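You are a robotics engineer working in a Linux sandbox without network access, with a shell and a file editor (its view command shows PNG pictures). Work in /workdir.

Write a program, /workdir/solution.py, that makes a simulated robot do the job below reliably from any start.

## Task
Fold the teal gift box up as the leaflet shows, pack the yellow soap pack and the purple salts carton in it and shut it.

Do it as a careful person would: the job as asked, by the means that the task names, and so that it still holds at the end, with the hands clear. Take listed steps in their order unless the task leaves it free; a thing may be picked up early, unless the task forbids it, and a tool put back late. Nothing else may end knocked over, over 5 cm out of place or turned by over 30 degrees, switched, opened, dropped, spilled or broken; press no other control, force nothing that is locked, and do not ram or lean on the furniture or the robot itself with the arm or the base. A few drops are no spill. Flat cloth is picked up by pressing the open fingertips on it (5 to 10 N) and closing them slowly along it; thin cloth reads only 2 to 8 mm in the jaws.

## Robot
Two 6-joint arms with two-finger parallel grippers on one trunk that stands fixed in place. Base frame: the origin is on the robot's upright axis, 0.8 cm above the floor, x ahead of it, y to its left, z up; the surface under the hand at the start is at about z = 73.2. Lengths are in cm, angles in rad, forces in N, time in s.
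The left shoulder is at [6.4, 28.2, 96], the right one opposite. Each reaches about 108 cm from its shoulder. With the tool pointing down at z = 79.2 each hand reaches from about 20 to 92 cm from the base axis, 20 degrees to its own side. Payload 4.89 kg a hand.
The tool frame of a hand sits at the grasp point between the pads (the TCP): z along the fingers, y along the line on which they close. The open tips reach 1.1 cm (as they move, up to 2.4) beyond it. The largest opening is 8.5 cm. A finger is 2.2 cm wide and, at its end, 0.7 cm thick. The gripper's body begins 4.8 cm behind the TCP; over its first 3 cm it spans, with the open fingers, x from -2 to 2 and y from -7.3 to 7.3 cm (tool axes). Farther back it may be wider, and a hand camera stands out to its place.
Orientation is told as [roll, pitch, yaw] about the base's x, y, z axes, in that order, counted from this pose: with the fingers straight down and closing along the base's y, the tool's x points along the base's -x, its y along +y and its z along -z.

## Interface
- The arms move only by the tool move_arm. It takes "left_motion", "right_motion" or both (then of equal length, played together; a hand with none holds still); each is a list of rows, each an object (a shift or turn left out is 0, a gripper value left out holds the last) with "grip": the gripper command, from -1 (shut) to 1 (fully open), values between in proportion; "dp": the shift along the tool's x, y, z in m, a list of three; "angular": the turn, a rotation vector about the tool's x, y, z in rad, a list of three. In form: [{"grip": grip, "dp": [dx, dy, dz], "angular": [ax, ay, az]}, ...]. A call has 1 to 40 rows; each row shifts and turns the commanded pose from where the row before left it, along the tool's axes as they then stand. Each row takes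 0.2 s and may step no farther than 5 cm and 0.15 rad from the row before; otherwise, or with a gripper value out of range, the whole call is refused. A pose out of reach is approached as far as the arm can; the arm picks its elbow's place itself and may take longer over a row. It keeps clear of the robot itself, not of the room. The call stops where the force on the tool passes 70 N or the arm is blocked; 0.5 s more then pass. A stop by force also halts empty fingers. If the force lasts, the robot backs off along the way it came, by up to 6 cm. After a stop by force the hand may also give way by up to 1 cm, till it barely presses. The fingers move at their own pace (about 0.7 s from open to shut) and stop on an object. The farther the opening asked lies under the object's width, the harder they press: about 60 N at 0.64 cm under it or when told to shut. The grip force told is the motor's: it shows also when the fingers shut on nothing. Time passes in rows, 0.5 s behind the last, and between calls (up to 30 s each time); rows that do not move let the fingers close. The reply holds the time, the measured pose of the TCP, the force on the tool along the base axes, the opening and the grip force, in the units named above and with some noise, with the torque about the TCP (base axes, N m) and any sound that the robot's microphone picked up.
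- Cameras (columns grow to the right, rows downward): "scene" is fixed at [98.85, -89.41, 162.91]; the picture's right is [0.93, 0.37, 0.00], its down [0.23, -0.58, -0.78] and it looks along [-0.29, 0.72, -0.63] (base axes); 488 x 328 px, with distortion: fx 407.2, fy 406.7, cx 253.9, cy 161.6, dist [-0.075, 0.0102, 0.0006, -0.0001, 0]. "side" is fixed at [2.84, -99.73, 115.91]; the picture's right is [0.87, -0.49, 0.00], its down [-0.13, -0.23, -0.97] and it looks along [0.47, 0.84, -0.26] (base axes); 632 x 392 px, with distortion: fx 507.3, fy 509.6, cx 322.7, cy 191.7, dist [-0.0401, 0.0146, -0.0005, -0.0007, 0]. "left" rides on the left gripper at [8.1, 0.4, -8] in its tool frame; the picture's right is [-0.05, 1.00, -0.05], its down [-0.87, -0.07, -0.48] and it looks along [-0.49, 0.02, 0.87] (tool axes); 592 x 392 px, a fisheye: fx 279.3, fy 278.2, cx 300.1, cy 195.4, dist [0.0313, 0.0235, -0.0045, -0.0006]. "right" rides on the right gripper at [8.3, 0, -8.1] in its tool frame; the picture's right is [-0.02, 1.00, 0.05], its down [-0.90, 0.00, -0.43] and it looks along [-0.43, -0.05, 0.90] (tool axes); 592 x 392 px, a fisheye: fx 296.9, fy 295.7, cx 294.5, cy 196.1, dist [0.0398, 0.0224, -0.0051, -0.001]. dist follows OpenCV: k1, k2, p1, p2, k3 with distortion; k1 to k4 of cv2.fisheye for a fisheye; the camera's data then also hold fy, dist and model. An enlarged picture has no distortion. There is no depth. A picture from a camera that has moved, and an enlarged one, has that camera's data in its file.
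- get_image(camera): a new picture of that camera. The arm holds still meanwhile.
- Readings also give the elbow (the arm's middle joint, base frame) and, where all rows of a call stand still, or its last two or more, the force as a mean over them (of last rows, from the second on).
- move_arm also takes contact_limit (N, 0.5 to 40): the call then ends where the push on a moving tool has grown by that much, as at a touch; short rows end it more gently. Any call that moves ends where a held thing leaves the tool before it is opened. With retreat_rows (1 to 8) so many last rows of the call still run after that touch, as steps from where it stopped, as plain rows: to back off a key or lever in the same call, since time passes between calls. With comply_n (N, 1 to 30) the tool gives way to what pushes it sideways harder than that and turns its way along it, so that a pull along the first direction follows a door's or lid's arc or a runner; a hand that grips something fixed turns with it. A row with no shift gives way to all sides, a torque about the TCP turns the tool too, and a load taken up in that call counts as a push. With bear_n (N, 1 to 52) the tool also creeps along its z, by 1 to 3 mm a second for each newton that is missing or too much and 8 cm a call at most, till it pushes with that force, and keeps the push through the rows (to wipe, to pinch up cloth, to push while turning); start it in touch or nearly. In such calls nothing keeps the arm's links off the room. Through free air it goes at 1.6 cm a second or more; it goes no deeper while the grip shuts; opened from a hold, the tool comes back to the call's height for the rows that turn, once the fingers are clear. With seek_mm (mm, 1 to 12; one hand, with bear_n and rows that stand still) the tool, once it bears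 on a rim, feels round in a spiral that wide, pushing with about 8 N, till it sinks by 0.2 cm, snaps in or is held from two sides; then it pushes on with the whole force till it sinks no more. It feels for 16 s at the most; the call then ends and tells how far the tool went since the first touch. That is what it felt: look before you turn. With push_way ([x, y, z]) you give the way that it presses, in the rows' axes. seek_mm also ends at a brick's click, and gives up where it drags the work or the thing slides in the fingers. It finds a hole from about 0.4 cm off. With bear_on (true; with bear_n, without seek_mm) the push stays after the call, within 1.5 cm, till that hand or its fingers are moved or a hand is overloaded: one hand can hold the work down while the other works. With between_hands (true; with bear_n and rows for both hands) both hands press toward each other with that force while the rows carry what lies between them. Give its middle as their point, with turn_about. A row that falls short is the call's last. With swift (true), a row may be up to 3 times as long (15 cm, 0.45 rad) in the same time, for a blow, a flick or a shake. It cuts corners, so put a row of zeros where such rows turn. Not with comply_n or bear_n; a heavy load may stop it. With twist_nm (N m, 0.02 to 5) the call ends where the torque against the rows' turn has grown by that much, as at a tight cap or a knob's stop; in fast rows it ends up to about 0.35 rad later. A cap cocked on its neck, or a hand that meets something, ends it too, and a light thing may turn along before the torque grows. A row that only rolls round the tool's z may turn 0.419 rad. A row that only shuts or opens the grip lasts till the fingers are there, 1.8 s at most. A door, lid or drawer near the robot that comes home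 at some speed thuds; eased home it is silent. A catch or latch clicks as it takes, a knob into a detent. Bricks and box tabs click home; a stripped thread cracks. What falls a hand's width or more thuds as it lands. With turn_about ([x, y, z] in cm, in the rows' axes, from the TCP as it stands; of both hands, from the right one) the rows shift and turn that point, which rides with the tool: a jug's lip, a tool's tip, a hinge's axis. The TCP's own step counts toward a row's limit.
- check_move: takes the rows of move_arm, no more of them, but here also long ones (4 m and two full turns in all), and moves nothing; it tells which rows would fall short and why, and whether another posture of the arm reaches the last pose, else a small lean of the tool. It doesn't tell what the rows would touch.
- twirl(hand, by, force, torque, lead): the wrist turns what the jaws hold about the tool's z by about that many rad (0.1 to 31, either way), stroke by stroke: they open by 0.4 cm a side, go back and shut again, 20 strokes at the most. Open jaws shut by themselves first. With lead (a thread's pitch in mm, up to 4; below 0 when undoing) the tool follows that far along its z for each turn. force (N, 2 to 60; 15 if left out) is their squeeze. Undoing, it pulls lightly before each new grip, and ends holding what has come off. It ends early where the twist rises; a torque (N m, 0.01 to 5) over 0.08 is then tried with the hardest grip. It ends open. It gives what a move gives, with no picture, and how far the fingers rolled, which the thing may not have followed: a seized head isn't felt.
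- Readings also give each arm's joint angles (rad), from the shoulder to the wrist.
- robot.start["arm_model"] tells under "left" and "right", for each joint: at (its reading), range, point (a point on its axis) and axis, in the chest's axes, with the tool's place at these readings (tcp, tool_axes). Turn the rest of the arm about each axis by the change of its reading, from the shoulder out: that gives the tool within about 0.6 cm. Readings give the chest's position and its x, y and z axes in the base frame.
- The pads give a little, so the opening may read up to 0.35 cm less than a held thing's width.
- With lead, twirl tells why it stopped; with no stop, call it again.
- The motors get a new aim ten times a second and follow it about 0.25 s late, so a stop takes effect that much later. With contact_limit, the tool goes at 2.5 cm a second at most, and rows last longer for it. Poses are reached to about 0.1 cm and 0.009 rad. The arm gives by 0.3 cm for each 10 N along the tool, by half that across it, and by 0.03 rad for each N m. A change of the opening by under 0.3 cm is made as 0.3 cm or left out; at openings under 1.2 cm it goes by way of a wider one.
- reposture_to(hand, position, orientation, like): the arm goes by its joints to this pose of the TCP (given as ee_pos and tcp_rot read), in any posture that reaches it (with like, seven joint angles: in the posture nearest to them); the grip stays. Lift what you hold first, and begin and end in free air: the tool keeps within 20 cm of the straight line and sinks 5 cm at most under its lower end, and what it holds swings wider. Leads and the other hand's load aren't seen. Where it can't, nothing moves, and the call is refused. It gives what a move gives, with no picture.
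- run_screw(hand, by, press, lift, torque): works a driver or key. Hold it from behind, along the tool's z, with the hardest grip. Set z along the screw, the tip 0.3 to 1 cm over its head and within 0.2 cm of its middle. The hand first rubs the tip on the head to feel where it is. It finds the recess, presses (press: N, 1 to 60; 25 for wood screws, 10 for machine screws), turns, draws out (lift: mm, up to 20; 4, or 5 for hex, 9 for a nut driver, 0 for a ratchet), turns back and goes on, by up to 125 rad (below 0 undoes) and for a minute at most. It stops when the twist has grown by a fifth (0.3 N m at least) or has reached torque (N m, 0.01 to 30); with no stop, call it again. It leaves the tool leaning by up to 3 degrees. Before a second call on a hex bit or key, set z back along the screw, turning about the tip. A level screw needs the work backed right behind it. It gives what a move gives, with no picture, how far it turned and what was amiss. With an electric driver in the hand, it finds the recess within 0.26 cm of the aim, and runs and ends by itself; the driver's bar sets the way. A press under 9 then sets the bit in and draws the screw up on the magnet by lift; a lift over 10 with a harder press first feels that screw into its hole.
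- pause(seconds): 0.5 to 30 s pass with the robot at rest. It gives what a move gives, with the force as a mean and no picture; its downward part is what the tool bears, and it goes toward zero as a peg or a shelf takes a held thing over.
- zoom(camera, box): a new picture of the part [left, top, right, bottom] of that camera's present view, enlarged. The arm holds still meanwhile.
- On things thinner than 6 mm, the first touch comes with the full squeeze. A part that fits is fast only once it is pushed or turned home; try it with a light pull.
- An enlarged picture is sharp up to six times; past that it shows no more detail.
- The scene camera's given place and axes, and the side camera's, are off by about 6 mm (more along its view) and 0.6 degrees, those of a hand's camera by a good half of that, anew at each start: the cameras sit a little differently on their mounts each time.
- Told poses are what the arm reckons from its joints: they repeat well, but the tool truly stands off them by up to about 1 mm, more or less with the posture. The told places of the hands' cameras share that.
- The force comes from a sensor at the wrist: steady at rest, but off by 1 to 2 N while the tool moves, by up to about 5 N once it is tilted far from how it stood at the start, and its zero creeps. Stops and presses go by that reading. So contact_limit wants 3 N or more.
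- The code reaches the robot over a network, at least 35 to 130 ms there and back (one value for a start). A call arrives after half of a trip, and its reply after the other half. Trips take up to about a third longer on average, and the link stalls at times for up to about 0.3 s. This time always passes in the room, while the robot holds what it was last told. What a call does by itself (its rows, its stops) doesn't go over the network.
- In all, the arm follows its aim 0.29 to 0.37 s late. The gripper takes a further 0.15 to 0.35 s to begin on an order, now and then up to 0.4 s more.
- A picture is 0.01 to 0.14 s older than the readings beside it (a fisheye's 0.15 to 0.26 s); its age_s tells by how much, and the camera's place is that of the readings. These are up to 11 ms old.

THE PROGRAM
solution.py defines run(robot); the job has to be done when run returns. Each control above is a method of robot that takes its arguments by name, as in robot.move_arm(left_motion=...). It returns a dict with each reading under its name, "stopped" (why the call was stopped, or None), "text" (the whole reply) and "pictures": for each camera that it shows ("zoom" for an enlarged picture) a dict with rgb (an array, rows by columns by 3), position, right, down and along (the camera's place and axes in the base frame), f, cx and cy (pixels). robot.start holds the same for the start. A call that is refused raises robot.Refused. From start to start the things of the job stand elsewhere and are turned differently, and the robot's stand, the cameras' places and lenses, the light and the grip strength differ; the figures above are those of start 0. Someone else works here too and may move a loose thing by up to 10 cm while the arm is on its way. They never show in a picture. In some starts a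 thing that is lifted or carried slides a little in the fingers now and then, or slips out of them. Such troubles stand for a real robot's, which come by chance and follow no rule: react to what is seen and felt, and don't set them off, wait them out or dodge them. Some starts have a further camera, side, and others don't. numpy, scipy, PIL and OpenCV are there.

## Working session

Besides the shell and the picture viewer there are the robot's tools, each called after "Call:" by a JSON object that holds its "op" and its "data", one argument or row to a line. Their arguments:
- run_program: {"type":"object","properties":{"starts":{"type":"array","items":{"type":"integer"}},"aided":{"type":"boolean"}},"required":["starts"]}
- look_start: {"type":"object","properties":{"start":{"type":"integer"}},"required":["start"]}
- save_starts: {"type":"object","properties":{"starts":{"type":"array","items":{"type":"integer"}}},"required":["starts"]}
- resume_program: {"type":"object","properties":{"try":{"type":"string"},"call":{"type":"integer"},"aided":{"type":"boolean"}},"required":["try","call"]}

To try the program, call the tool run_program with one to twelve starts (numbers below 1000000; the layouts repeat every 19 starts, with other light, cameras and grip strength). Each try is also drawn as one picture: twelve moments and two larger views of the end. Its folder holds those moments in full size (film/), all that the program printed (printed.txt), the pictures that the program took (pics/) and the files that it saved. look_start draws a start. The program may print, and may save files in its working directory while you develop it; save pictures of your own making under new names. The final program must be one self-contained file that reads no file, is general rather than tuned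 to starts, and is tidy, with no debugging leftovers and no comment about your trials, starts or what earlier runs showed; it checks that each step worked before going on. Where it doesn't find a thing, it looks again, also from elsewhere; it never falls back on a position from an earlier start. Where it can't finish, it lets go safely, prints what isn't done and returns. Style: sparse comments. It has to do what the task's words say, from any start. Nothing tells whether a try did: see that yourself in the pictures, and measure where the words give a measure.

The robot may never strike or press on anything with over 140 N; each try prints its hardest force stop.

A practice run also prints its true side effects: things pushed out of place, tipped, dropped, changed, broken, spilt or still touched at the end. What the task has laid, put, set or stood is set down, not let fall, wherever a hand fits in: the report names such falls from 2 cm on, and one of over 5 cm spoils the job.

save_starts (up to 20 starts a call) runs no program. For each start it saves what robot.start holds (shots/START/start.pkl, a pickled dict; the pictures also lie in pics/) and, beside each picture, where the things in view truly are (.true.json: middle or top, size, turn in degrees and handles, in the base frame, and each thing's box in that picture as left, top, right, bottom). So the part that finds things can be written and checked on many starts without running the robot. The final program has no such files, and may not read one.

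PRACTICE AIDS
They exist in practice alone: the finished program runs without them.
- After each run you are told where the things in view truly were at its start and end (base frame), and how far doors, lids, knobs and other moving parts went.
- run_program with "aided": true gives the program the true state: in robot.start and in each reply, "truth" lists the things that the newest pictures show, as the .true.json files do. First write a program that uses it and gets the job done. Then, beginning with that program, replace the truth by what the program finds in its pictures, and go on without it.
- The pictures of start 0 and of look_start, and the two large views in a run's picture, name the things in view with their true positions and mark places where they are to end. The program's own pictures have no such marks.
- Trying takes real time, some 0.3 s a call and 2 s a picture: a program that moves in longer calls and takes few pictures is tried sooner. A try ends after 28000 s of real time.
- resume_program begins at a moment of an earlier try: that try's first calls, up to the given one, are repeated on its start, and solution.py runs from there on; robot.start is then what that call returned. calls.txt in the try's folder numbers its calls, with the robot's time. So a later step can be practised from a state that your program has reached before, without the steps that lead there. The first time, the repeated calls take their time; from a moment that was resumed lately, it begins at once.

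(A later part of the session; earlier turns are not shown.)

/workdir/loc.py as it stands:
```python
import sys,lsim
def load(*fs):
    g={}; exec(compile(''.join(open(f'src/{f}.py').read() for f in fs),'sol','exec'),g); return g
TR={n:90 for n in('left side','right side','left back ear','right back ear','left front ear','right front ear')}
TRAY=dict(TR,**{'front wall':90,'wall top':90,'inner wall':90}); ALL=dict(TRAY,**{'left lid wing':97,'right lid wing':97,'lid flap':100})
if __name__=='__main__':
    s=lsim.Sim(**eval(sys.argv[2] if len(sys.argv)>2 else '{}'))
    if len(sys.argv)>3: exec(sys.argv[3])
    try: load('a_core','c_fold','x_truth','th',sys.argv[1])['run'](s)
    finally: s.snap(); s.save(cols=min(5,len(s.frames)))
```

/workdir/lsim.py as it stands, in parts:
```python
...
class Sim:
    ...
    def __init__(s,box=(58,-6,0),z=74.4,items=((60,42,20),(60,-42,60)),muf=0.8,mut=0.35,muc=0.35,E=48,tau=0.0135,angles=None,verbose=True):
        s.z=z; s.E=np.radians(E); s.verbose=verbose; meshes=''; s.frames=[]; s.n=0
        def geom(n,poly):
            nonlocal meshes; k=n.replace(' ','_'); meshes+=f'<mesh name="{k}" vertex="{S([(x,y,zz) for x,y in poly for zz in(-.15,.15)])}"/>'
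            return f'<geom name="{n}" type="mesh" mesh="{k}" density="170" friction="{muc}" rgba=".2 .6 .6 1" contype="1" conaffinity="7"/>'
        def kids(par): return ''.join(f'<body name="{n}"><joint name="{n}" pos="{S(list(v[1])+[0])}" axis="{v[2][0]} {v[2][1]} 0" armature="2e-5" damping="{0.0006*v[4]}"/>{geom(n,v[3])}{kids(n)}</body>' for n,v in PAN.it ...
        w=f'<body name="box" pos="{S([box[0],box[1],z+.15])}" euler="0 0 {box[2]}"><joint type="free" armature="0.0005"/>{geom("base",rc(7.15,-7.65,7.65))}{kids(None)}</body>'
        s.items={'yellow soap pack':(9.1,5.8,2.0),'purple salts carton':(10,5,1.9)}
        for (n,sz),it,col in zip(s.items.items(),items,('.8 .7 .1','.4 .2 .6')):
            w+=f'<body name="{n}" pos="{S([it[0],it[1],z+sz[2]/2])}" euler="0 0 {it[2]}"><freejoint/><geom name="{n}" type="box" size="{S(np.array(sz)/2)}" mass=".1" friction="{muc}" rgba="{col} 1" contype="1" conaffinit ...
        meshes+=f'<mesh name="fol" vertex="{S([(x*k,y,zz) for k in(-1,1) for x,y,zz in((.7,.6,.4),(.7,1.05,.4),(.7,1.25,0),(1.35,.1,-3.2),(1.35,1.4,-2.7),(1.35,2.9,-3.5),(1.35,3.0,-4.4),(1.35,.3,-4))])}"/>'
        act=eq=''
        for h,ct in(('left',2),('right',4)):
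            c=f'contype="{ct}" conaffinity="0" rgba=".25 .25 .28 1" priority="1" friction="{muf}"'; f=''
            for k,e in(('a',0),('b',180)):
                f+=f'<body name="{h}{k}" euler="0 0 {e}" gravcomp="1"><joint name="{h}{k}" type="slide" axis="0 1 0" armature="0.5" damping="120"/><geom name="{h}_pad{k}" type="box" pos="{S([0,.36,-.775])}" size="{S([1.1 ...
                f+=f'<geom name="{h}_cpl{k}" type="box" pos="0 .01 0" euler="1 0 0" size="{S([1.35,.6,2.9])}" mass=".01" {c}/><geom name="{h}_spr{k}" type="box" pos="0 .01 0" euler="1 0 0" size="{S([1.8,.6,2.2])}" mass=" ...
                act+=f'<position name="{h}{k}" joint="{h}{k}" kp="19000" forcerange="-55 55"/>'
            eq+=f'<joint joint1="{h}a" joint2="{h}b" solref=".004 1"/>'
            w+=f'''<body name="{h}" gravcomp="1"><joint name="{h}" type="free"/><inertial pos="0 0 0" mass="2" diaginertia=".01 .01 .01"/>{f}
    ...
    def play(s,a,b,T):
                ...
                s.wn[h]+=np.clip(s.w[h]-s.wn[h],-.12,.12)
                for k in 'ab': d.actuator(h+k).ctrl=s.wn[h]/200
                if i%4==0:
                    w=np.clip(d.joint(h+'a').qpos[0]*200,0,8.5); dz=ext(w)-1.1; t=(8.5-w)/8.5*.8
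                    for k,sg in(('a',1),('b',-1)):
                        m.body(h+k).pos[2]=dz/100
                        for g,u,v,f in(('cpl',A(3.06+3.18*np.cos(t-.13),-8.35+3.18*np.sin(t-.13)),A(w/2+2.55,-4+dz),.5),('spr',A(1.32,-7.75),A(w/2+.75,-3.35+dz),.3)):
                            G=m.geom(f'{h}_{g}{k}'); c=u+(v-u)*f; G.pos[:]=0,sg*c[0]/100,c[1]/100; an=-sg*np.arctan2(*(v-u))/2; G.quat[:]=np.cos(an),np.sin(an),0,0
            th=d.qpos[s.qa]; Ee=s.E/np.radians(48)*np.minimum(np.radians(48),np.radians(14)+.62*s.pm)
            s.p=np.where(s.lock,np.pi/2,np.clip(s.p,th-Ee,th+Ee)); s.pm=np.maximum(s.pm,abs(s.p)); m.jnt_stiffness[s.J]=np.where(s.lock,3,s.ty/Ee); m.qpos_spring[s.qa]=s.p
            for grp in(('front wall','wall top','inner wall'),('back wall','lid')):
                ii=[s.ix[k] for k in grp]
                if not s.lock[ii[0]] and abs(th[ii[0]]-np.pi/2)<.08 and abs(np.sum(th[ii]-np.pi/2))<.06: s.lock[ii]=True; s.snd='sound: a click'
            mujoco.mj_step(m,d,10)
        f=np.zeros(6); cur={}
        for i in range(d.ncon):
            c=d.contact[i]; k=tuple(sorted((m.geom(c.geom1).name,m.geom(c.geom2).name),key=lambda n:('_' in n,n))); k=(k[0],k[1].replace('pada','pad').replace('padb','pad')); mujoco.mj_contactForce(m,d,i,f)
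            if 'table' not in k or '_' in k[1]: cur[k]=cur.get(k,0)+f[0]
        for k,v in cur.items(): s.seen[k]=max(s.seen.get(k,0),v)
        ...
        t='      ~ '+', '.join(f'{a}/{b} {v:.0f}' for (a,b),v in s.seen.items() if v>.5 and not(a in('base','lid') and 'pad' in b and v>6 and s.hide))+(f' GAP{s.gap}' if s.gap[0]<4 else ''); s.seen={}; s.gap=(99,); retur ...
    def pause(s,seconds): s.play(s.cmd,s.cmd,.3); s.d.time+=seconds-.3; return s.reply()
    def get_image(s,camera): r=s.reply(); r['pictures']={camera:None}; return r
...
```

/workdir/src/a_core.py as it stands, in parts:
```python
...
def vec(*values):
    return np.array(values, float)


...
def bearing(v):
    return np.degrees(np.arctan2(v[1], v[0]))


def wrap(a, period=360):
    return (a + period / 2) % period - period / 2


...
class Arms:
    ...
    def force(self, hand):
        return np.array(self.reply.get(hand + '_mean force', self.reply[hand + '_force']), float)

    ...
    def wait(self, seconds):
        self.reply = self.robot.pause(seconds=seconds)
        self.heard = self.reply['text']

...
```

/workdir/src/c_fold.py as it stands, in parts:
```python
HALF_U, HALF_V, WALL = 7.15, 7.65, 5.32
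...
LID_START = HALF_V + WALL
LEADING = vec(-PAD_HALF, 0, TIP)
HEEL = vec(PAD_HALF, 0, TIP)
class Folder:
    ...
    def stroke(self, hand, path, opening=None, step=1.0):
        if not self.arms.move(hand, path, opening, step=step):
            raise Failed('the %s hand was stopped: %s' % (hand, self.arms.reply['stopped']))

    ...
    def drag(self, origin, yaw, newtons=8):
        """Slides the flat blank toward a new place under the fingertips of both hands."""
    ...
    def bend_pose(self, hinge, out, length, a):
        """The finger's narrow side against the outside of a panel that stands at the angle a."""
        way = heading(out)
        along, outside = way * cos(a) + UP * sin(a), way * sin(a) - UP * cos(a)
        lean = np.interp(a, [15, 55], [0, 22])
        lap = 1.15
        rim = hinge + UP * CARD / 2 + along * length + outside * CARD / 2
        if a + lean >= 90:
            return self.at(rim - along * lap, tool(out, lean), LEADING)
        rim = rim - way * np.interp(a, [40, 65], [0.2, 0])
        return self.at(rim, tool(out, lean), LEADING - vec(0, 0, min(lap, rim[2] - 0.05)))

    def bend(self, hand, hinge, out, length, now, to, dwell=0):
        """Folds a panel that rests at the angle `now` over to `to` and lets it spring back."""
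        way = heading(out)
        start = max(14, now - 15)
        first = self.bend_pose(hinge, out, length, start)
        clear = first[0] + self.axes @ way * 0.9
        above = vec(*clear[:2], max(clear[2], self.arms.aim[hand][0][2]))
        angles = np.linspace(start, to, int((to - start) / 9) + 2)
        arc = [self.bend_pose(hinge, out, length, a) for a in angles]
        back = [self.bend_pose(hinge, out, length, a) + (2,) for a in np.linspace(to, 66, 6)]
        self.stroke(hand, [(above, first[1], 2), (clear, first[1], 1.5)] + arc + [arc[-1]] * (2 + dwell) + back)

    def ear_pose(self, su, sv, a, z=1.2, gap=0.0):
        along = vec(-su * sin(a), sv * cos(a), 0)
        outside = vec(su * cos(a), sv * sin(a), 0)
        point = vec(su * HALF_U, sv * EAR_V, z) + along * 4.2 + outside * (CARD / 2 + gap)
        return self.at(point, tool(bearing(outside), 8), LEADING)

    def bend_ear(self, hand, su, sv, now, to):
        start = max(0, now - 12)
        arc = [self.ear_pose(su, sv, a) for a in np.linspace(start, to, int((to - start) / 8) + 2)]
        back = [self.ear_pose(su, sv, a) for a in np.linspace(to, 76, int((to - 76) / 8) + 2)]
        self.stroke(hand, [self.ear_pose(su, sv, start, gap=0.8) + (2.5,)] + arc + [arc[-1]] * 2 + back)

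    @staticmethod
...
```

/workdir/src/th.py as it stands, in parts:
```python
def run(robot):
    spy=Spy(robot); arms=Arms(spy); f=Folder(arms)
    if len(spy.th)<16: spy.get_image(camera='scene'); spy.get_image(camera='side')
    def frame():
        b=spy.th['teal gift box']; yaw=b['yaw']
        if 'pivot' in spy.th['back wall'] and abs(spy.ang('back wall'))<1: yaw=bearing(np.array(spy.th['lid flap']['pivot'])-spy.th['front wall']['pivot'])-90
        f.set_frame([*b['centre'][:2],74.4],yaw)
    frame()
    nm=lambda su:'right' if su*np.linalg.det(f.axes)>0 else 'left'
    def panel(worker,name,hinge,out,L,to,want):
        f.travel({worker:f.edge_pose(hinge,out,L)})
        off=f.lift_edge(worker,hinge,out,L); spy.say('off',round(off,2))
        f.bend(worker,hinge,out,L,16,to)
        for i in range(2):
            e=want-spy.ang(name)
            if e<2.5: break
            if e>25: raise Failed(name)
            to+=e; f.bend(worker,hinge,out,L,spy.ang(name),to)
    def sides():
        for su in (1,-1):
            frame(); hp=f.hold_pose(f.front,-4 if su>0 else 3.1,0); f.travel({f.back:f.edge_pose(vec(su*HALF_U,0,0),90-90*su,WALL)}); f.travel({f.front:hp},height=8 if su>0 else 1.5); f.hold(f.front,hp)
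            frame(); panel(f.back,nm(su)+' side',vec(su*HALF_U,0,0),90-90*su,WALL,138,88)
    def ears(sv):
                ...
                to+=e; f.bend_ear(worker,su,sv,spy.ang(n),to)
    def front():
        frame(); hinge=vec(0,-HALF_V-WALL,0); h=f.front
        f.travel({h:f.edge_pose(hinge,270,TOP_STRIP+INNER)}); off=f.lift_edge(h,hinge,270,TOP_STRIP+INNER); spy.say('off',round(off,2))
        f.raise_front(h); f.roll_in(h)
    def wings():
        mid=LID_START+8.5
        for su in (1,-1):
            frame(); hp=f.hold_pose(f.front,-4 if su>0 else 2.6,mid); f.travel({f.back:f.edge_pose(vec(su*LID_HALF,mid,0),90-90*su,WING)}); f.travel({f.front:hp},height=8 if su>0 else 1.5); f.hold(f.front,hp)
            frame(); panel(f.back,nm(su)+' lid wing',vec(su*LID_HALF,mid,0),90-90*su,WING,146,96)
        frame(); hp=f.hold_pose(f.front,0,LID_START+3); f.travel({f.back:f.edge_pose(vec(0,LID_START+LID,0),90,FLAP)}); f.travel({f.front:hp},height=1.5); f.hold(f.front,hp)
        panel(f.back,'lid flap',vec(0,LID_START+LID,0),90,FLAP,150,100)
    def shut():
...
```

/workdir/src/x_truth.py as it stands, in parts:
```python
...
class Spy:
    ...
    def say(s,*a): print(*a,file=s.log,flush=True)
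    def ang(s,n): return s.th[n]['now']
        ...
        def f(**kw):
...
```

View /workdir/runs/011_start17/film.png

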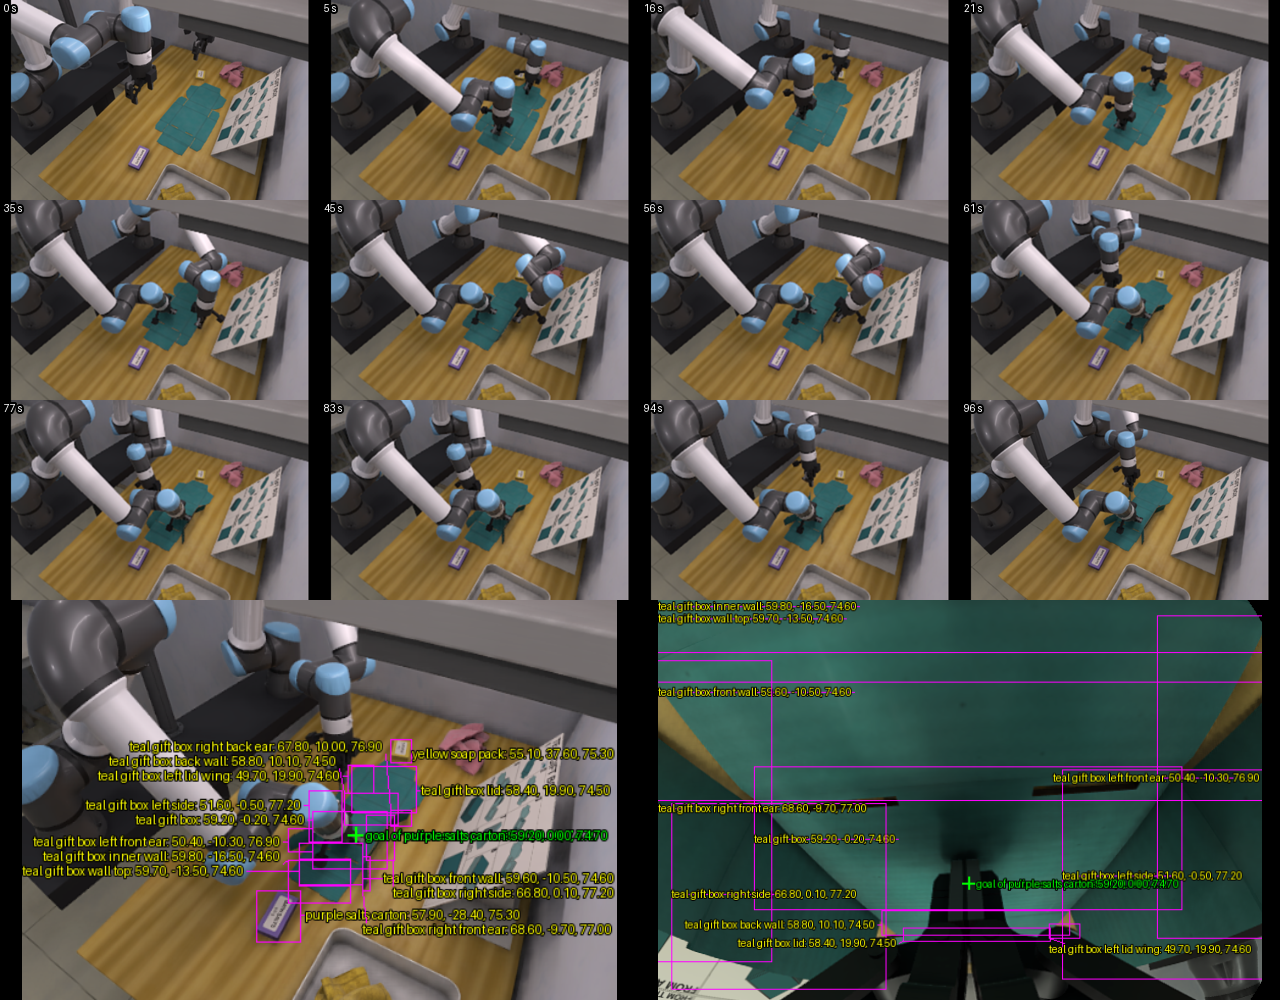

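```bash
cd /workdir && cat > src/t1.py <<'E'
    h=f.back; hinge=vec(HALF_U,0,0)
    P=lambda a:f.bend_pose(hinge,0,WALL,a)
    for dw in (0,0,8,20,30,30):
        f.stroke(h,[P(a) for a in range(70,135,9)],step=2)
        if dw: arms.wait(dw/2); spy.say(arms.force(h)); arms.wait(dw/2); spy.say(arms.force(h))
        f.stroke(h,[P(a) for a in range(125,55,-15)],step=2); spy.say('dwell',dw,spy.ang('right side'))
    for i in range(3): arms.wait(10); spy.say(spy.ang('right side'),arms.force(h))
E
cat > mk.sh <<'E'
#!/bin/bash
# dev build: mk.sh ["body"]
cd /workdir; [ -n "$1" ] && echo "    $1" > src/t1.py; cat src/a_core.py src/c_fold.py src/x_truth.py src/th.py src/t1.py > solution.py
E
./mk.sh
```

```text
(no output)
```

Call:
{"op": "resume_program", "data": {
  "try": "011_start17",
  "call": 19,
  "aided": true
}}

```text
start 17: the program crashed; ended at 45 s after 0 calls; force stops 0; side effects: gift is still touched; gift right side is still touched; picture: runs/012_start17/film.png
truly, at the start (base frame, cm): teal gift box middle [65.7, 1.5, 74.5], turned 0.0 degrees; yellow soap pack middle [55.1, 37.6, 75.3], turned -71.0 degrees; teal gift box inside top [65.7, 1.7, 74.7], turned 0.0 degrees; purple salts carton middle [57.9, -28.4, 75.3], turned -80.0 degrees; teal gift box left lid wing middle [56.9, 21.9, 74.5], turned to 0.0 degrees (shut 90.0, open 0.0); teal gift box lid middle [65.6, 21.6, 74.5], turned to 0.0 degrees (shut 90.0, open 0.0); teal gift box lid flap middle [65.6, 30.9, 74.5], turned to 0.0 degrees (shut 90.0, open 0.0); teal gift box left back ear middle [55.9, 11.7, 74.5], turned to 0.0 degrees (shut 90.0, open 0.0); teal gift box back wall middle [65.7, 11.8, 74.5], turned to -0.0 degrees (shut 90.0, open 0.0);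 teal gift box left front ear middle [56.0, -8.8, 74.5], turned to -0.0 degrees (shut 90.0, open 0.0); teal gift box right lid wing middle [74.3, 22.0, 74.5], turned to 0.0 degrees (shut 90.0, open 0.0); teal gift box inner wall middle [65.8, -14.8, 74.5], turned to 0.0 degrees (shut 90.0, open 0.0); teal gift box wall top middle [65.8, -11.8, 74.5], turned to -0.0 degrees (shut 90.0, open 0.0); teal gift box front wall middle [65.8, -8.8, 74.5], turned to -0.0 degrees (shut 90.0, open 0.0); teal gift box right back ear middle [75.5, 11.8, 74.5], turned to 0.0 degrees (shut 90.0, open 0.0); teal gift box left side middle [55.9, 1.4, 74.5], turned to -0.0 degrees (shut 90.0, open 0.0)
truly, at the end (base frame, cm): teal gift box middle [58.9, 0.0, 74.5], turned 2.0 degrees; yellow soap pack middle [55.1, 37.6, 75.3], turned -71.0 degrees; teal gift box inside top [58.9, 0.1, 74.7], turned 2.0 degrees; purple salts carton middle [57.9, -28.4, 75.3], turned -80.0 degrees; teal gift box right side middle [67.0, 0.3, 77.0], turned to 67.3 degrees (shut 90.0, open 0.0); teal gift box left side middle [49.1, -0.4, 74.6], turned to 0.4 degrees (shut 90.0, open 0.0); teal gift box right back ear middle [66.6, 10.6, 77.0], turned to -0.3 degrees (shut 90.0, open 0.0); teal gift box right front ear middle [67.5, -9.9, 77.0], turned to -0.3 degrees (shut 90.0, open 0.0); teal gift box front wall middle [59.3, -10.3, 74.5], turned to -0.0 degrees (shut 90.0, open 0.0); teal gift box back wall middle [58.5, 10.3, 74.5], turned to 0.0 degrees (shut 90.0, open 0.0); teal gift box left front ear middle [49.5, -10.7, 74.6], turned to 0.0 degrees (shut 90.0, open 0.0); teal gift box left back ear middle [48.7, 9.8, 74.6], turned to 0.0 degrees (shut 90.0, open 0.0); teal gift box wall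 top middle [59.4, -13.3, 74.6], turned to 0.1 degrees (shut 90.0, open 0.0); teal gift box inner wall middle [59.5, -16.3, 74.6], turned to -0.0 degrees (shut 90.0, open 0.0); teal gift box lid middle [58.1, 20.1, 74.6], turned to -0.0 degrees (shut 90.0, open 0.0); teal gift box right lid wing middle [66.8, 20.8, 74.6], turned to 0.1 degrees (shut 90.0, open 0.0)
truly, parts that move: teal gift box left lid wing turns from 90 (shut) to 0 (open) degrees: 0 at the start, 0 to 0 on the way, 0 at the end; teal gift box lid turns from 90 (shut) to 0 (open) degrees: 0 at the start, 0 to 0 on the way, -0 at the end; teal gift box lid flap turns from 90 (shut) to 0 (open) degrees: 0 at the start, 0 to 0 on the way, 0 at the end; teal gift box left back ear turns from 90 (shut) to 0 (open) degrees: 0 at the start, 0 to 0 on the way, 0 at the end; teal gift box back wall turns from 90 (shut) to 0 (open) degrees: -0 at the start, -0 to -0 on the way, 0 at the end; teal gift box left front ear turns from 90 (shut) to 0 (open) degrees: -0 at the start, -0 to -0 on the way, 0 at the end; teal gift box right lid wing turns from 90 (shut) to 0 (open) degrees: 0 at the start, 0 to 0.1 on the way, 0.1 at the end; teal gift box inner wall turns from 90 (shut) to 0 (open) degrees: 0 at the start, 0 to 0 on the way, -0 at the end
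Traceback (most recent call last):
  File "solution.py", line 434, in run
    frame()
    ~~~~~^^
  File "solution.py", line 432, in frame
    if 'pivot' in spy.th['back wall'] and abs(spy.ang('back wall'))<1: yaw=bearing(np.array(spy.th['lid flap']['pivot'])-spy.th['front wall']['pivot'])-90
                                                                                            ~~~~~~^^^^^^^^^^^^
KeyError: 'lid flap'
```

```bash
cd /workdir; cat runs/012_start17/log.txt | cut -c1-220
```

```text
(no output)
```

```bash
cd /workdir && python3 - <<'E'
s=open('src/th.py').read()
a=s.index("        if 'pivot' in"); b=s.index("        f.set_frame")
s=s[:a]+"""        pv=lambda n:np.array(spy.th[n]['pivot']) if 'pivot' in spy.th.get(n,{}) else None
        if pv('front wall') is not None:
            for n in ('lid flap','lid','back wall'):
                if pv(n) is not None and 'back wall' in spy.th and (n=='back wall' or abs(spy.ang('back wall'))<60):
                    y=bearing(pv(n)-pv('front wall'))-90
                    if abs(wrap(y-yaw))<0.8: yaw=y
                    break
"""+s[b:]
s=s.replace("spy.get_image(camera='scene'); spy.get_image(camera='side')","spy.get_image(camera='scene'); spy.get_image(camera='side'); spy.get_image(camera='left')")
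open('src/th.py','w').write(s)
E
sed -i 's/range(125,55,-15)/(125,110,95,80,65,52)/' src/t1.py; ./mk.sh
```

```text
(no output)
```

Call:
{"op": "resume_program", "data": {
  "try": "011_start17",
  "call": 19,
  "aided": true
}}

```text
start 17: the program ran to its end; ended at 196 s after 23 calls; force stops 0; side effects: gift is still touched; picture: runs/013_start17/film.png
truly, at the start (base frame, cm): teal gift box middle [65.7, 1.5, 74.5], turned 0.0 degrees; yellow soap pack middle [55.1, 37.6, 75.3], turned -71.0 degrees; teal gift box inside top [65.7, 1.7, 74.7], turned 0.0 degrees; purple salts carton middle [57.9, -28.4, 75.3], turned -80.0 degrees; teal gift box left lid wing middle [56.9, 21.9, 74.5], turned to 0.0 degrees (shut 90.0, open 0.0); teal gift box lid middle [65.6, 21.6, 74.5], turned to 0.0 degrees (shut 90.0, open 0.0); teal gift box lid flap middle [65.6, 30.9, 74.5], turned to 0.0 degrees (shut 90.0, open 0.0); teal gift box left back ear middle [55.9, 11.7, 74.5], turned to 0.0 degrees (shut 90.0, open 0.0); teal gift box back wall middle [65.7, 11.8, 74.5], turned to -0.0 degrees (shut 90.0, open 0.0); teal gift box left front ear middle [56.0, -8.8, 74.5], turned to -0.0 degrees (shut 90.0, open 0.0); teal gift box right lid wing middle [74.3, 22.0, 74.5], turned to 0.0 degrees (shut 90.0, open 0.0); teal gift box inner wall middle [65.8, -14.8, 74.5], turned to 0.0 degrees (shut 90.0, open 0.0); teal gift box wall top middle [65.8, -11.8, 74.5], turned to -0.0 degrees (shut 90.0, open 0.0); teal gift box front wall middle [65.8, -8.8, 74.5], turned to -0.0 degrees (shut 90.0, open 0.0); teal gift box right back ear middle [75.5, 11.8, 74.5], turned to 0.0 degrees (shut 90.0, open 0.0); teal gift box left side middle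 [55.9, 1.4, 74.5], turned to -0.0 degrees (shut 90.0, open 0.0)
truly, at the end (base frame, cm): teal gift box middle [59.0, 0.0, 74.5], turned 2.0 degrees; yellow soap pack middle [55.1, 37.6, 75.3], turned -71.0 degrees; teal gift box inside top [59.0, 0.2, 74.7], turned 2.0 degrees; purple salts carton middle [57.9, -28.4, 75.3], turned -80.0 degrees; teal gift box right side middle [66.7, 0.2, 77.2], turned to 77.7 degrees (shut 90.0, open 0.0); teal gift box left side middle [49.2, -0.4, 74.6], turned to 0.4 degrees (shut 90.0, open 0.0); teal gift box front wall middle [59.4, -10.3, 74.5], turned to -0.0 degrees (shut 90.0, open 0.0); teal gift box right back ear middle [66.4, 10.5, 77.1], turned to -0.3 degrees (shut 90.0, open 0.0); teal gift box right front ear middle [67.1, -10.0, 77.1], turned to -0.3 degrees (shut 90.0, open 0.0); teal gift box back wall middle [58.6, 10.3, 74.5], turned to 0.0 degrees (shut 90.0, open 0.0); teal gift box left front ear middle [49.6, -10.6, 74.6], turned to 0.0 degrees (shut 90.0, open 0.0); teal gift box left back ear middle [48.9, 9.9, 74.6], turned to -0.0 degrees (shut 90.0, open 0.0); teal gift box wall top middle [59.5, -13.3, 74.6], turned to 0.1 degrees (shut 90.0, open 0.0); teal gift box inner wall middle [59.6, -16.3, 74.6], turned to -0.0 degrees (shut 90.0, open 0.0); teal gift box lid middle [58.3, 20.1, 74.5], turned to -0.0 degrees (shut 90.0, open 0.0); teal gift box right lid wing middle [67.0, 20.7, 74.6], turned to 0.1 degrees (shut 90.0, open 0.0)
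truly, parts that move: teal gift box left lid wing turns from 90 (shut) to 0 (open) degrees: 0 at the start, 0 to 0 on the way, 0 at the end; teal gift box lid turns from 90 (shut) to 0 (open) degrees: 0 at the start, 0 to 0 on the way, -0 at the end; teal gift box lid flap turns from 90 (shut) to 0 (open) degrees: 0 at the start, 0 to 0 on the way, 0 at the end; teal gift box left back ear turns from 90 (shut) to 0 (open) degrees: 0 at the start, 0 to 0 on the way, -0 at the end; teal gift box back wall turns from 90 (shut) to 0 (open) degrees: -0 at the start, -0 to -0 on the way, 0 at the end; teal gift box left front ear turns from 90 (shut) to 0 (open) degrees: -0 at the start, -0 to -0 on the way, 0 at the end; teal gift box right lid wing turns from 90 (shut) to 0 (open) degrees: 0 at the start, 0 to 0.1 on the way, 0.1 at the end; teal gift box inner wall turns from 90 (shut) to 0 (open) degrees: 0 at the start, 0 to 0 on the way, -0 at the end
```

```bash
cd /workdir; cat runs/013_start17/log.txt | cut -c1-220
```

```text
1 run t=47 Rs=132 box=58.9,0.0,2 soap=55.1,37.6,75.3,-71 salts=57.9,-28.4,75.3,-80 lF=1,1,2
2 run t=49 Rs=70
dwell 0 69.7
3 run t=52 Rs=131
4 run t=54 Rs=71
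dwell 0 71.4
5 run t=56 Rs=131
6 run t=61 rF=-4,-1,23
[1.29 0.66 1.6 ]
7 run t=65 rF=-4,-1,23
[1.52 0.5  1.48]
8 run t=67 Rs=77
dwell 8 76.6
9 run t=70 Rs=132 lF=2,2,2
10 run t=80 rF=-3,-1,23
[1.81 1.48 1.5 ]
11 run t=91 rF=-3,-1,23
[1.94 1.05 1.48]
12 run t=93 Rs=77
dwell 20 77.2
13 run t=95 Rs=132
14 run t=111 rF=-3,-1,23
[ 2.48 -0.46  0.57]
15 run t=126 rF=-3,-0,23
[ 2.4  -0.24  0.61]
16 run t=128 Rs=78 box=59.0,0.0,2
dwell 30 77.8
17 run t=131 Rs=132
18 run t=146 rF=-2,-0,23
[ 0.73 -1.39  2.22]
19 run t=162 rF=-2,0,23
[ 0.85 -0.79  2.28]
20 run t=164 Rs=78
dwell 30 77.8
21 run t=174 rF=-2,0,22
77.8 [-1.32 -0.41  0.55]
22 run t=185 rF=-1,0,22
77.7 [-1.43 -0.42  0.48]
23 run t=196 rF=-1,0,22
77.7 [-1.4  -0.44  0.46]
```

```bash
cd /workdir
python3 - <<'E'
s=open('lsim.py').read()
a=s.index("            th=d.qpos[s.qa]"); b=s.index("            for grp in")
s=s[:a]+"""            th=d.qpos[s.qa]; sg=np.sign(th); fast=sg*s.K*np.maximum(0,abs(th)*.88-.14); slow=sg*s.K*np.maximum(0,abs(th)-.12); ld=(th-s.p)*sg>.14
            s.p=np.where(ld&((fast-s.p)*sg>0),fast,s.p); s.p=s.p+np.where(ld&((slow-s.p)*sg>0),(slow-s.p)*.01/4*s.warp,0)
            s.p=np.where((s.p>.1)&(th<s.p-.5),th+.5,s.p)
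            Ee=np.minimum(np.radians(62),np.radians(12)+.8*s.pm); s.pm=np.maximum(s.pm,abs(s.p))
            m.jnt_stiffness[s.J]=np.where(s.lock,3,s.ty/Ee); m.qpos_spring[s.qa]=np.where(s.lock,np.pi/2,s.p)
"""+s[b:]
s=s.replace("E=48,","K=0.625,").replace("s.E=np.radians(E);","s.K=K; s.warp=1;")
s=s.replace("def pause(s,seconds): s.play(s.cmd,s.cmd,.3);","def pause(s,seconds): s.warp=seconds/.3; s.play(s.cmd,s.cmd,.3); s.warp=1;")
open('lsim.py','w').write(s)
s=open('src/c_fold.py').read()
s=s.replace("lean = np.interp(a, [15, 55], [0, 22])","lean = np.interp(a, [15, 55, 150, 175], [0, 22, 22, 4])")
s=s.replace("""        back = [self.bend_pose(hinge, out, length, a) + (2,) for a in np.linspace(to, 66, 6)]
        self.stroke(hand, [(above, first[1], 2), (clear, first[1], 1.5)] + arc + [arc[-1]] * (2 + dwell) + back)
""","""        self.stroke(hand, [(above, first[1], 2), (clear, first[1], 1.5)] + arc)
        self.arms.wait(dwell)
        self.stroke(hand, [self.bend_pose(hinge, out, length, a) for a in np.linspace(to, 0.45 * to, 6)], step=2)
""").replace("now, to, dwell=0):","now, to, dwell=7):")
s=s.replace("""        back = [self.ear_pose(su, sv, a) for a in np.linspace(to, 76, int((to - 76) / 8) + 2)]
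        self.stroke(hand, [self.ear_pose(su, sv, start, gap=0.8) + (2.5,)] + arc + [arc[-1]] * 2 + back)
""","""        self.stroke(hand, [self.ear_pose(su, sv, start, gap=EAR_GAP) + (2.5,)] + arc)
        self.arms.wait(5)
        self.stroke(hand, [self.ear_pose(su, sv, a) for a in np.linspace(to, 72, 8)], step=2)
""").replace("LEADING = ","EAR_GAP = 2.6\nLEADING = ",1)
open('src/c_fold.py','w').write(s)
s=open('src/th.py').read()
a=s.index("        for i in range(2):\n            e=want"); b=s.index("    def sides")
s=s[:a]+s[b:]
a=s.index("            for i in range(2):\n                e=91"); b=s.index("    def front")
s=s[:a]+s[b:]
s=s.replace("to=135","to=155").replace("gap=.8","gap=EAR_GAP").replace("WING,146","WING,172").replace("FLAP,150","FLAP,172").replace("def sides():\n        for su in (1,-1):","def sides(which=(1,-1)):\n        for su in which:").replace("WALL,138","WALL,140")
open('src/th.py','w').write(s)
E
echo "    sides(); ears(1); ears(-1); robot.film=4; robot.view=((-30,-16,16),(0,-7,4),520); front(); robot.film=0; wings()" > src/t1.py
python3 loc.py t1 2>&1 | grep -v "wait\|pause" | sed 's/[LR] front ear.wall top [0-9],//g' | cut -c1-170
```

```text
1 travel t=4 box=58.0,-6.0,0 soap=60.0,42.0,75.4,20 salts=60.0,-42.0,75.3,60  ~ 
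2 travel t=7  ~ 
3 hold t=9 rF=-0,-0,22  ~ 
4 travel t=10  ~ 
5 lift_edge t=12 box=57.9,-6.0,-0 lF=10,-0,1  ~ table/L_pad 4, R side/L_pad 11
6 lift_edge t=16 Rs=46 box=57.8,-6.0,-0 lF=11,-0,6  ~ table/L_pad 1, R side/L_pad 13
off 0.11
7 bend t=20 Rs=134 Rfe=-2 Rbe=-2 lF=3,-0,6  ~ R side/L_pad 8, base/R back ear 13, base/R front ear 12, back wall/R back ear 7, front wall/R front ear 6 GAP(3.5, 'L_cpla',
8 bend t=27 lF=3,-0,6 rF=-2,-0,22  ~ base/R back ear 10, base/R front ear 9, R side/L_pad 7, back wall/R back ear 5, front wall/R front ear 4 GAP(3.5, 'L_cpla', 'R_cplb')
9 bend t=29 Rs=78 Rfe=0 Rbe=0 box=57.8,-6.0,0  ~ base/R back ear 10, base/R front ear 9, R side/L_pad 6, back wall/R back ear 5, front wall/R front ear 4 GAP(3.5, 'L_cpla
10 travel t=32  ~  GAP(2.5, 'L_blk', 'R_blk')
11 travel t=34  ~  GAP(3.1, 'L_folb', 'R_cpla')
12 hold t=35 rF=0,-0,22  ~ 
13 travel t=36  ~ 
14 lift_edge t=39 box=57.9,-6.0,0 lF=-10,-0,1  ~ table/L_pad 4, L side/L_pad 11
15 lift_edge t=42 Ls=46 box=58.0,-6.0,0 lF=-11,-0,6  ~ table/L_pad 1, L side/L_pad 12
off 0.11
16 bend t=47 Ls=134 Lfe=-2 Lbe=-2 lF=-3,0,7  ~ L side/L_pad 8, base/L back ear 13, base/L front ear 12, back wall/L back ear 7, front wall/L front ear 6 GAP(2.6, 'L_cplb'
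17 bend t=54 lF=-3,0,6 rF=2,-0,22  ~ base/L back ear 9, base/L front ear 9, L side/L_pad 6, back wall/L back ear 5, front wall/L front ear 4 GAP(2.7, 'L_cplb', 'R_cpla')
18 bend t=56 Ls=78 Lfe=0 Lbe=0  ~ base/L back ear 10, base/L front ear 9, L side/L_pad 6, back wall/L back ear 5, front wall/L front ear 4 GAP(2.7, 'L_cplb', 'R_cpla')
19 travel t=57  ~ 
20 travel t=58  ~ 
21 hold t=60 rF=-0,-0,22  ~ 
22 bend_ear t=66 Ls=83 Lbe=153  ~ L back ear/L_folb 1, L back ear/L_pad 2 GAP(2.8, 'L_cpla', 'R_blk')
23 bend_ear t=71 rF=0,-0,22  ~ L back ear/L_pad 1 GAP(2.8, 'L_cpla', 'R_blk')
24 bend_ear t=75 Ls=78 Lbe=89  ~ L back ear/L_pad 1 GAP(2.8, 'L_cpla', 'R_blk')
25 travel t=77  ~ 
26 bend_ear t=83 Rs=83 Rbe=153  ~ R back ear/L_fola 1, R back ear/L_pad 2 GAP(2.8, 'L_cplb', 'R_blk')
27 bend_ear t=88 rF=-0,-0,22  ~ R back ear/L_pad 1 GAP(2.8, 'L_cplb', 'R_blk')
28 bend_ear t=92 Rs=78 Rbe=89  ~ R back ear/L_pad 1 GAP(2.8, 'L_cplb', 'R_blk')
29 travel t=94  ~ 
30 travel t=95  ~ 
31 hold t=97 lF=0,0,22  ~ 
32 bend_ear t=103 Ls=82 Lfe=153  ~ L front ear/R_fola 1, L front ear/R_pad 2 GAP(2.8, 'L_blk', 'R_cplb')
33 bend_ear t=108 lF=0,1,22  ~ L front ear/R_pad 1 GAP(2.8, 'L_blk', 'R_cplb')
34 bend_ear t=111 Ls=78 Lfe=89  ~ L front ear/R_pad 1 GAP(2.8, 'L_blk', 'R_cplb')
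35 travel t=114  ~ 
36 bend_ear t=120 Rs=75 Rfe=152  ~ R front ear/R_folb 1, R front ear/R_pad 2 GAP(2.8, 'L_blk', 'R_cpla')
37 bend_ear t=125 lF=0,1,22  ~ R front ear/R_pad 1 GAP(2.8, 'L_blk', 'R_cpla')
38 bend_ear t=128 Rs=78 Rfe=88  ~ R front ear/R_pad 1 GAP(2.8, 'L_blk', 'R_cpla')
39 travel t=130  ~ 
40 lift_edge t=133 box=58.0,-5.9,0 rF=0,-9,1  ~ table/R_pad 4, inner wall/R_pad 10
41 lift_edge t=136 T=24 I=25 box=58.0,-5.7,0 rF=0,-8,4  ~ table/R_pad 1, inner wall/R_pad 13
off 0.05
42 raise_front t=144 F=45 T=39 I=10 box=58.0,-5.8,0  ~ inner wall/R_pad 9, inner wall/L front ear 2, inner wall/R front ear 2,  R front ear/wall top 1
43 travel t=147 w=5.2  ~ 
44 roll_in t=150 Ls=80 Rs=80 Lfe=100 Rfe=99 F=87 T=55 I=17 rF=-0,-3,2 w=5.21  ~ inner wall/R_pad 2, inner wall/L front ear 1, inner wall/R front ear 1, front wall/R_pad 5
45 roll_in t=152 Ls=90 Rs=90 Lfe=90 Rfe=90 F=89 T=88 I=44 rF=-0,-0,5 w=3.82  ~ inner wall/L front ear 9, inner wall/R front ear 9, inner wall/R_pad 11, front wall/R_pad 2
46 roll_in t=153 I=64 rF=-0,2,5 w=2.44  ~  inner wall/L front ear 1, front wall/R front ear 1,  inner wall/R front ear 1, inner wall/R_pad 6, front wall/R_pad 3 GAP(2.5, 
47 roll_in t=154 T=90 I=91 rF=-0,2,3 w=0.93 !! sound: a click  ~  inner wall/L front ear 3, R front ear/wall top 15, inner wall/R front ear 3, front wall/R_pad 22, inner 
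48 roll_in t=155 T=89 I=90 w=3.0  ~ L front ear/wall top 12, R front ear/wall top 7 GAP(3.2, 'L_blk', 'R_cpla')
49 roll_in t=156 w=3.0  ~ L front ear/wall top 12, R front ear/wall top 12 GAP(3.6, 'L_blk', 'R_cpla')
50 travel t=158  ~ L front ear/wall top 12, R front ear/wall top 12 GAP(3.5, 'L_blk', 'R_cpla')
51 travel t=161  ~ L front ear/wall top 12, R front ear/wall top 12
52 hold t=163 rF=-0,-0,22  ~  R front ear/wall top 12
53 travel t=164  ~ L front ear/wall top 12, R front ear/wall top 6
54 lift_edge t=166 lF=10,0,1  ~ L front ear/wall top 12, R front ear/wall top 12, table/L_pad 4, R lid wing/L_pad 11
55 lift_edge t=170 Rw=44 box=57.8,-5.8,0 lF=11,0,6  ~ L front ear/wall top 12, R front ear/wall top 12, R lid wing/L_pad 15
off 0.09
56 bend t=175 Rw=165 lF=-1,-0,7  ~ L front ear/wall top 12, R front ear/wall top 12, R lid wing/L_pad 7 GAP(1.0, 'L_palm', 'R_cplb')
57 bend t=182 lF=-1,-0,7 rF=-2,0,22  ~   R lid wing/L_pad 6 GAP(1.0, 'L_palm', 'R_cplb')
58 bend t=184 Rw=97 box=57.9,-5.8,0  ~ L front ear/wall top 12, R front ear/wall top 12, R lid wing/L_pad 6 GAP(1.0, 'L_palm', 'R_cplb')
59 travel t=187  ~ L front ear/wall top 12, R front ear/wall top 12 GAP(2.2, 'L_folb', 'R_cpla')
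60 travel t=188  ~ L front ear/wall top 12, R front ear/wall top 12 GAP(1.9, 'L_folb', 'R_cpla')
61 hold t=190 rF=0,-0,22  ~ L front ear/wall top 12, R front ear/wall top 7
62 travel t=191  ~ L front ear/wall top 12, R front ear/wall top 7
63 lift_edge t=194 lF=-10,0,1  ~ L front ear/wall top 12, R front ear/wall top 12, table/L_pad 4, L lid wing/L_pad 11 GAP(3.4, 'L_blk', 'R_cpla')
64 lift_edge t=197 Lw=44 box=58.0,-5.8,-0 lF=-10,1,5  ~ table/L_pad 1,  R front ear/wall top 12, L lid wing/L_pad 15 GAP(3.4, 'L_blk', 'R_cpla')
off 0.11
65 bend t=202 Lw=165 lF=-0,0,7  ~ L front ear/wall top 12, R front ear/wall top 12, L lid wing/L_pad 7 GAP(-0.4, 'L_palm', 'R_cpla')
66 bend t=209 lF=-0,0,6 rF=2,-0,21  ~   L lid wing/L_pad 6 GAP(-0.4, 'L_palm', 'R_cpla')
67 bend t=211 Lw=97  ~ L front ear/wall top 12, R front ear/wall top 12, L lid wing/L_pad 6 GAP(-0.4, 'L_palm', 'R_cpla')
68 travel t=213 box=58.0,-5.8,0  ~ L front ear/wall top 12, R front ear/wall top 12
69 travel t=215  ~ L front ear/wall top 12, R front ear/wall top 6
70 hold t=216 rF=0,-0,21  ~ L front ear/wall top 12, R front ear/wall top 12
71 travel t=217  ~ L front ear/wall top 11, R front ear/wall top 11
72 lift_edge t=220 box=58.0,-5.9,0 lF=0,9,1  ~ L front ear/wall top 12, R front ear/wall top 12, table/L_pad 4, lid flap/L_pad 10
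73 lift_edge t=223 fl=17 box=58.1,-6.2,0  ~ L front ear/wall top 12, R front ear/wall top 12, lid flap/L_pad 14
off 0.08
74 bend t=228 fl=161 box=57.8,-6.4,0 lF=-2,-2,8  ~ L front ear/wall top 12, R front ear/wall top 12, lid flap/L_pad 7
75 bend t=235 fl=162 box=57.7,-6.4,0 lF=-2,-2,8 rF=-2,-2,21  ~   lid flap/L_pad 7
76 bend t=237 fl=95 box=57.6,-6.5,0  ~ L front ear/wall top 12, R front ear/wall top 12, lid flap/L_pad 7
```

```bash
cd /workdir && ./mk.sh "f.bend(f.back,vec(HALF_U,0,0),0,WALL,66,140); sides((-1,)); ears(1); ears(-1); front()"
```

```text
(no output)
```

Call:
{"op": "resume_program", "data": {
  "try": "011_start17",
  "call": 19,
  "aided": true
}}

```text
start 17: the program crashed; ended at 210 s after 45 calls; force stops 0; side effects: gift is still touched; gift inner is still touched; picture: runs/014_start17/film.png
truly, at the start (base frame, cm): teal gift box middle [65.7, 1.5, 74.5], turned 0.0 degrees; yellow soap pack middle [55.1, 37.6, 75.3], turned -71.0 degrees; teal gift box inside top [65.7, 1.7, 74.7], turned 0.0 degrees; purple salts carton middle [57.9, -28.4, 75.3], turned -80.0 degrees; teal gift box left lid wing middle [56.9, 21.9, 74.5], turned to 0.0 degrees (shut 90.0, open 0.0); teal gift box lid middle [65.6, 21.6, 74.5], turned to 0.0 degrees (shut 90.0, open 0.0); teal gift box lid flap middle [65.6, 30.9, 74.5], turned to 0.0 degrees (shut 90.0, open 0.0); teal gift box left back ear middle [55.9, 11.7, 74.5], turned to 0.0 degrees (shut 90.0, open 0.0); teal gift box back wall middle [65.7, 11.8, 74.5], turned to -0.0 degrees (shut 90.0, open 0.0); teal gift box left front ear middle [56.0, -8.8, 74.5], turned to -0.0 degrees (shut 90.0, open 0.0); teal gift box right lid wing middle [74.3, 22.0, 74.5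], turned to 0.0 degrees (shut 90.0, open 0.0); teal gift box inner wall middle [65.8, -14.8, 74.5], turned to 0.0 degrees (shut 90.0, open 0.0); teal gift box wall top middle [65.8, -11.8, 74.5], turned to -0.0 degrees (shut 90.0, open 0.0); teal gift box front wall middle [65.8, -8.8, 74.5], turned to -0.0 degrees (shut 90.0, open 0.0); teal gift box right back ear middle [75.5, 11.8, 74.5], turned to 0.0 degrees (shut 90.0, open 0.0); teal gift box left side middle [55.9, 1.4, 74.5], turned to -0.0 degrees (shut 90.0, open 0.0)
truly, at the end (base frame, cm): teal gift box middle [61.1, 0.3, 74.5], turned 4.0 degrees; yellow soap pack middle [55.1, 37.6, 75.3], turned -71.0 degrees; teal gift box inside top [61.1, 0.5, 74.7], turned 4.0 degrees; purple salts carton middle [57.9, -28.4, 75.3], turned -80.0 degrees; teal gift box inner wall middle [61.6, -8.1, 83.0], turned to 18.0 degrees (shut 90.0, open 0.0); teal gift box wall top middle [61.7, -8.4, 80.1], turned to 2.4 degrees (shut 90.0, open 0.0); teal gift box right back ear middle [65.6, 7.9, 77.9], turned to 91.1 degrees (shut 90.0, open 0.0); teal gift box left back ear middle [55.2, 7.4, 78.1], turned to 88.4 degrees (shut 90.0, open 0.0); teal gift box front wall middle [61.6, -7.8, 77.2], turned to 78.6 degrees (shut 90.0, open 0.0); teal gift box back wall middle [60.4, 10.6, 74.6], turned to 0.0 degrees (shut 90.0, open 0.0); teal gift box right side middle [68.9, 0.8, 77.1], turned to 75.4 degrees (shut 90.0, open 0.0); teal gift box right front ear middle [66.6, -6.9, 77.9], turned to 86.1 degrees (shut 90.0, open 0.0); teal gift box left front ear middle [56.2, -7.4, 78.1], turned to 88.2 degrees (shut 90.0, open 0.0); teal gift box left side middle [53.0, -0.2, 77.0], turned to 68.3 degrees (shut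 90.0, open 0.0); teal gift box lid middle [59.8, 20.4, 74.6], turned to -0.0 degrees (shut 90.0, open 0.0); teal gift box right lid wing middle [68.5, 21.3, 74.6], turned to 0.1 degrees (shut 90.0, open 0.0)
truly, parts that move: teal gift box left lid wing turns from 90 (shut) to 0 (open) degrees: 0 at the start, 0 to 0 on the way, 0 at the end; teal gift box lid turns from 90 (shut) to 0 (open) degrees: 0 at the start, 0 to 0 on the way, -0 at the end; teal gift box lid flap turns from 90 (shut) to 0 (open) degrees: 0 at the start, 0 to 0 on the way, 0 at the end; teal gift box left back ear turns from 90 (shut) to 0 (open) degrees: 0 at the start, 0 to 151.5 on the way, 88.4 at the end; teal gift box back wall turns from 90 (shut) to 0 (open) degrees: -0 at the start, -0 to -0 on the way, 0 at the end; teal gift box left front ear turns from 90 (shut) to 0 (open) degrees: -0 at the start, -0 to 150.4 on the way, 88.2 at the end; teal gift box right lid wing turns from 90 (shut) to 0 (open) degrees: 0 at the start, 0 to 0.1 on the way, 0.1 at the end; teal gift box inner wall turns from 90 (shut) to 0 (open) degrees: 0 at the start, 0 to 44.4 on the way, 18 at the end
Traceback (most recent call last):
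  File "solution.py", line 478, in run
    f.bend(f.back,vec(HALF_U,0,0),0,WALL,66,140); sides((-1,)); ears(1); ears(-1); front()
                                                                                   ~~~~~^^
  File "solution.py", line 466, in front
    f.raise_front(h); f.roll_in(h)
                      ~~~~~~~~~^^^
  File "solution.py", line 356, in roll_in
    self.stroke(hand, [self.raised(hand, 9)], step=3)
    ~~~~~~~~~~~^^^^^^^^^^^^^^^^^^^^^^^^^^^^^^^^^^^^^^
  File "solution.py", line 209, in stroke
    raise Failed('the %s hand was stopped: %s' % (hand, self.arms.reply['stopped']))
<run_path>.Failed: the right hand was stopped: stopped in row 3 (right hand): the held thing left the tool; the commanded pose is now the measured one
```

```bash
cd /workdir; cat runs/014_start17/log.txt | cut -c1-260
```

```text
1 bend t=49 Rs=136 Rfe=-3 Rbe=-3 box=58.9,0.0,2 soap=55.1,37.6,75.3,-71 salts=57.9,-28.4,75.3,-80 lF=3,2,4
2 bend t=56 Rs=137 Rfe=-4 Rbe=-4 lF=3,2,4 rF=-5,-1,23
3 bend t=58 Rs=81 Rfe=-1 Rbe=-1
4 travel t=62
5 travel t=64 Rs=80 box=60.7,0.2,4
6 hold t=66 rF=-12,-3,44
7 hold t=67 rF=-7,-1,27
8 travel t=68 box=60.8,0.2,4
9 lift_edge t=71 lF=-7,-2,3
10 lift_edge t=75 Ls=42 box=61.1,0.2,3 lF=-15,-0,8
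off -0.06
11 bend t=80 Ls=132 lF=-1,-1,4
12 bend t=87 Ls=133 lF=-1,-2,4 rF=3,-0,24
13 bend t=89 Ls=78
14 travel t=91
15 travel t=92 box=60.9,0.2,3
16 hold t=95 rF=-9,0,48
17 hold t=96 rF=-4,1,29
18 bend_ear t=102 Ls=74 Lbe=151 box=61.0,0.2,3
19 bend_ear t=107 Lbe=152 rF=-4,1,29
20 bend_ear t=111 Lbe=89
21 travel t=114
22 bend_ear t=121 Rs=75 Rbe=155
23 bend_ear t=127 rF=-4,1,29
24 bend_ear t=131 Rbe=91
25 travel t=134 box=60.9,0.1,3
26 travel t=136
27 hold t=138 box=61.0,0.1,3 lF=-6,1,24
28 bend_ear t=144 Ls=64 Lfe=150 box=61.3,0.3,5 rF=4,-7,8
29 bend_ear t=150 box=61.3,0.3,4 lF=-0,5,22 rF=4,-7,8
30 bend_ear t=153 Lfe=88 box=61.3,0.2,5 rF=3,3,6
31 travel t=156
32 bend_ear t=162 Rs=74 Rfe=145 box=61.2,0.2,4 rF=-3,-4,7
33 bend_ear t=168 lF=-1,3,22 rF=-3,-4,7
34 bend_ear t=172 Rfe=85 rF=-2,4,4
35 travel t=175
36 lift_edge t=178 rF=-3,-17,19
37 lift_edge t=181 T=12 I=33 box=61.2,0.5,4 rF=-2,-15,10
off 0.22
38 raise_front t=190 Ls=68 Rs=76 F=44 T=7 I=26 box=61.2,0.4,4
39 travel t=193 F=43 T=6 w=5.25
40 roll_in t=197 Lfe=90 Rfe=90 F=90 T=-10 I=4 rF=-2,-5,11 w=5.49
41 roll_in t=200 Lfe=99 Rfe=102 F=93 T=3 I=37 rF=-7,-6,34 w=4.2
42 roll_in t=201 Lfe=91 Rfe=89 F=88 T=1 I=42 rF=-7,-3,35 w=4.08
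43 roll_in t=202 Lfe=88 Rfe=86 F=80 T=7 I=44 rF=-6,-6,35 w=4.08
44 roll_in t=209 Rfe=87 F=81 I=43 w=4.08
45 roll_in t=210 Rs=75 Rfe=86 Lbe=88 F=79 T=2 I=18 box=61.1,0.3,4 w=3.03 !! stopped in row 3 (right hand): the held thing left the tool; the commanded pose is now the measured one STOP
```

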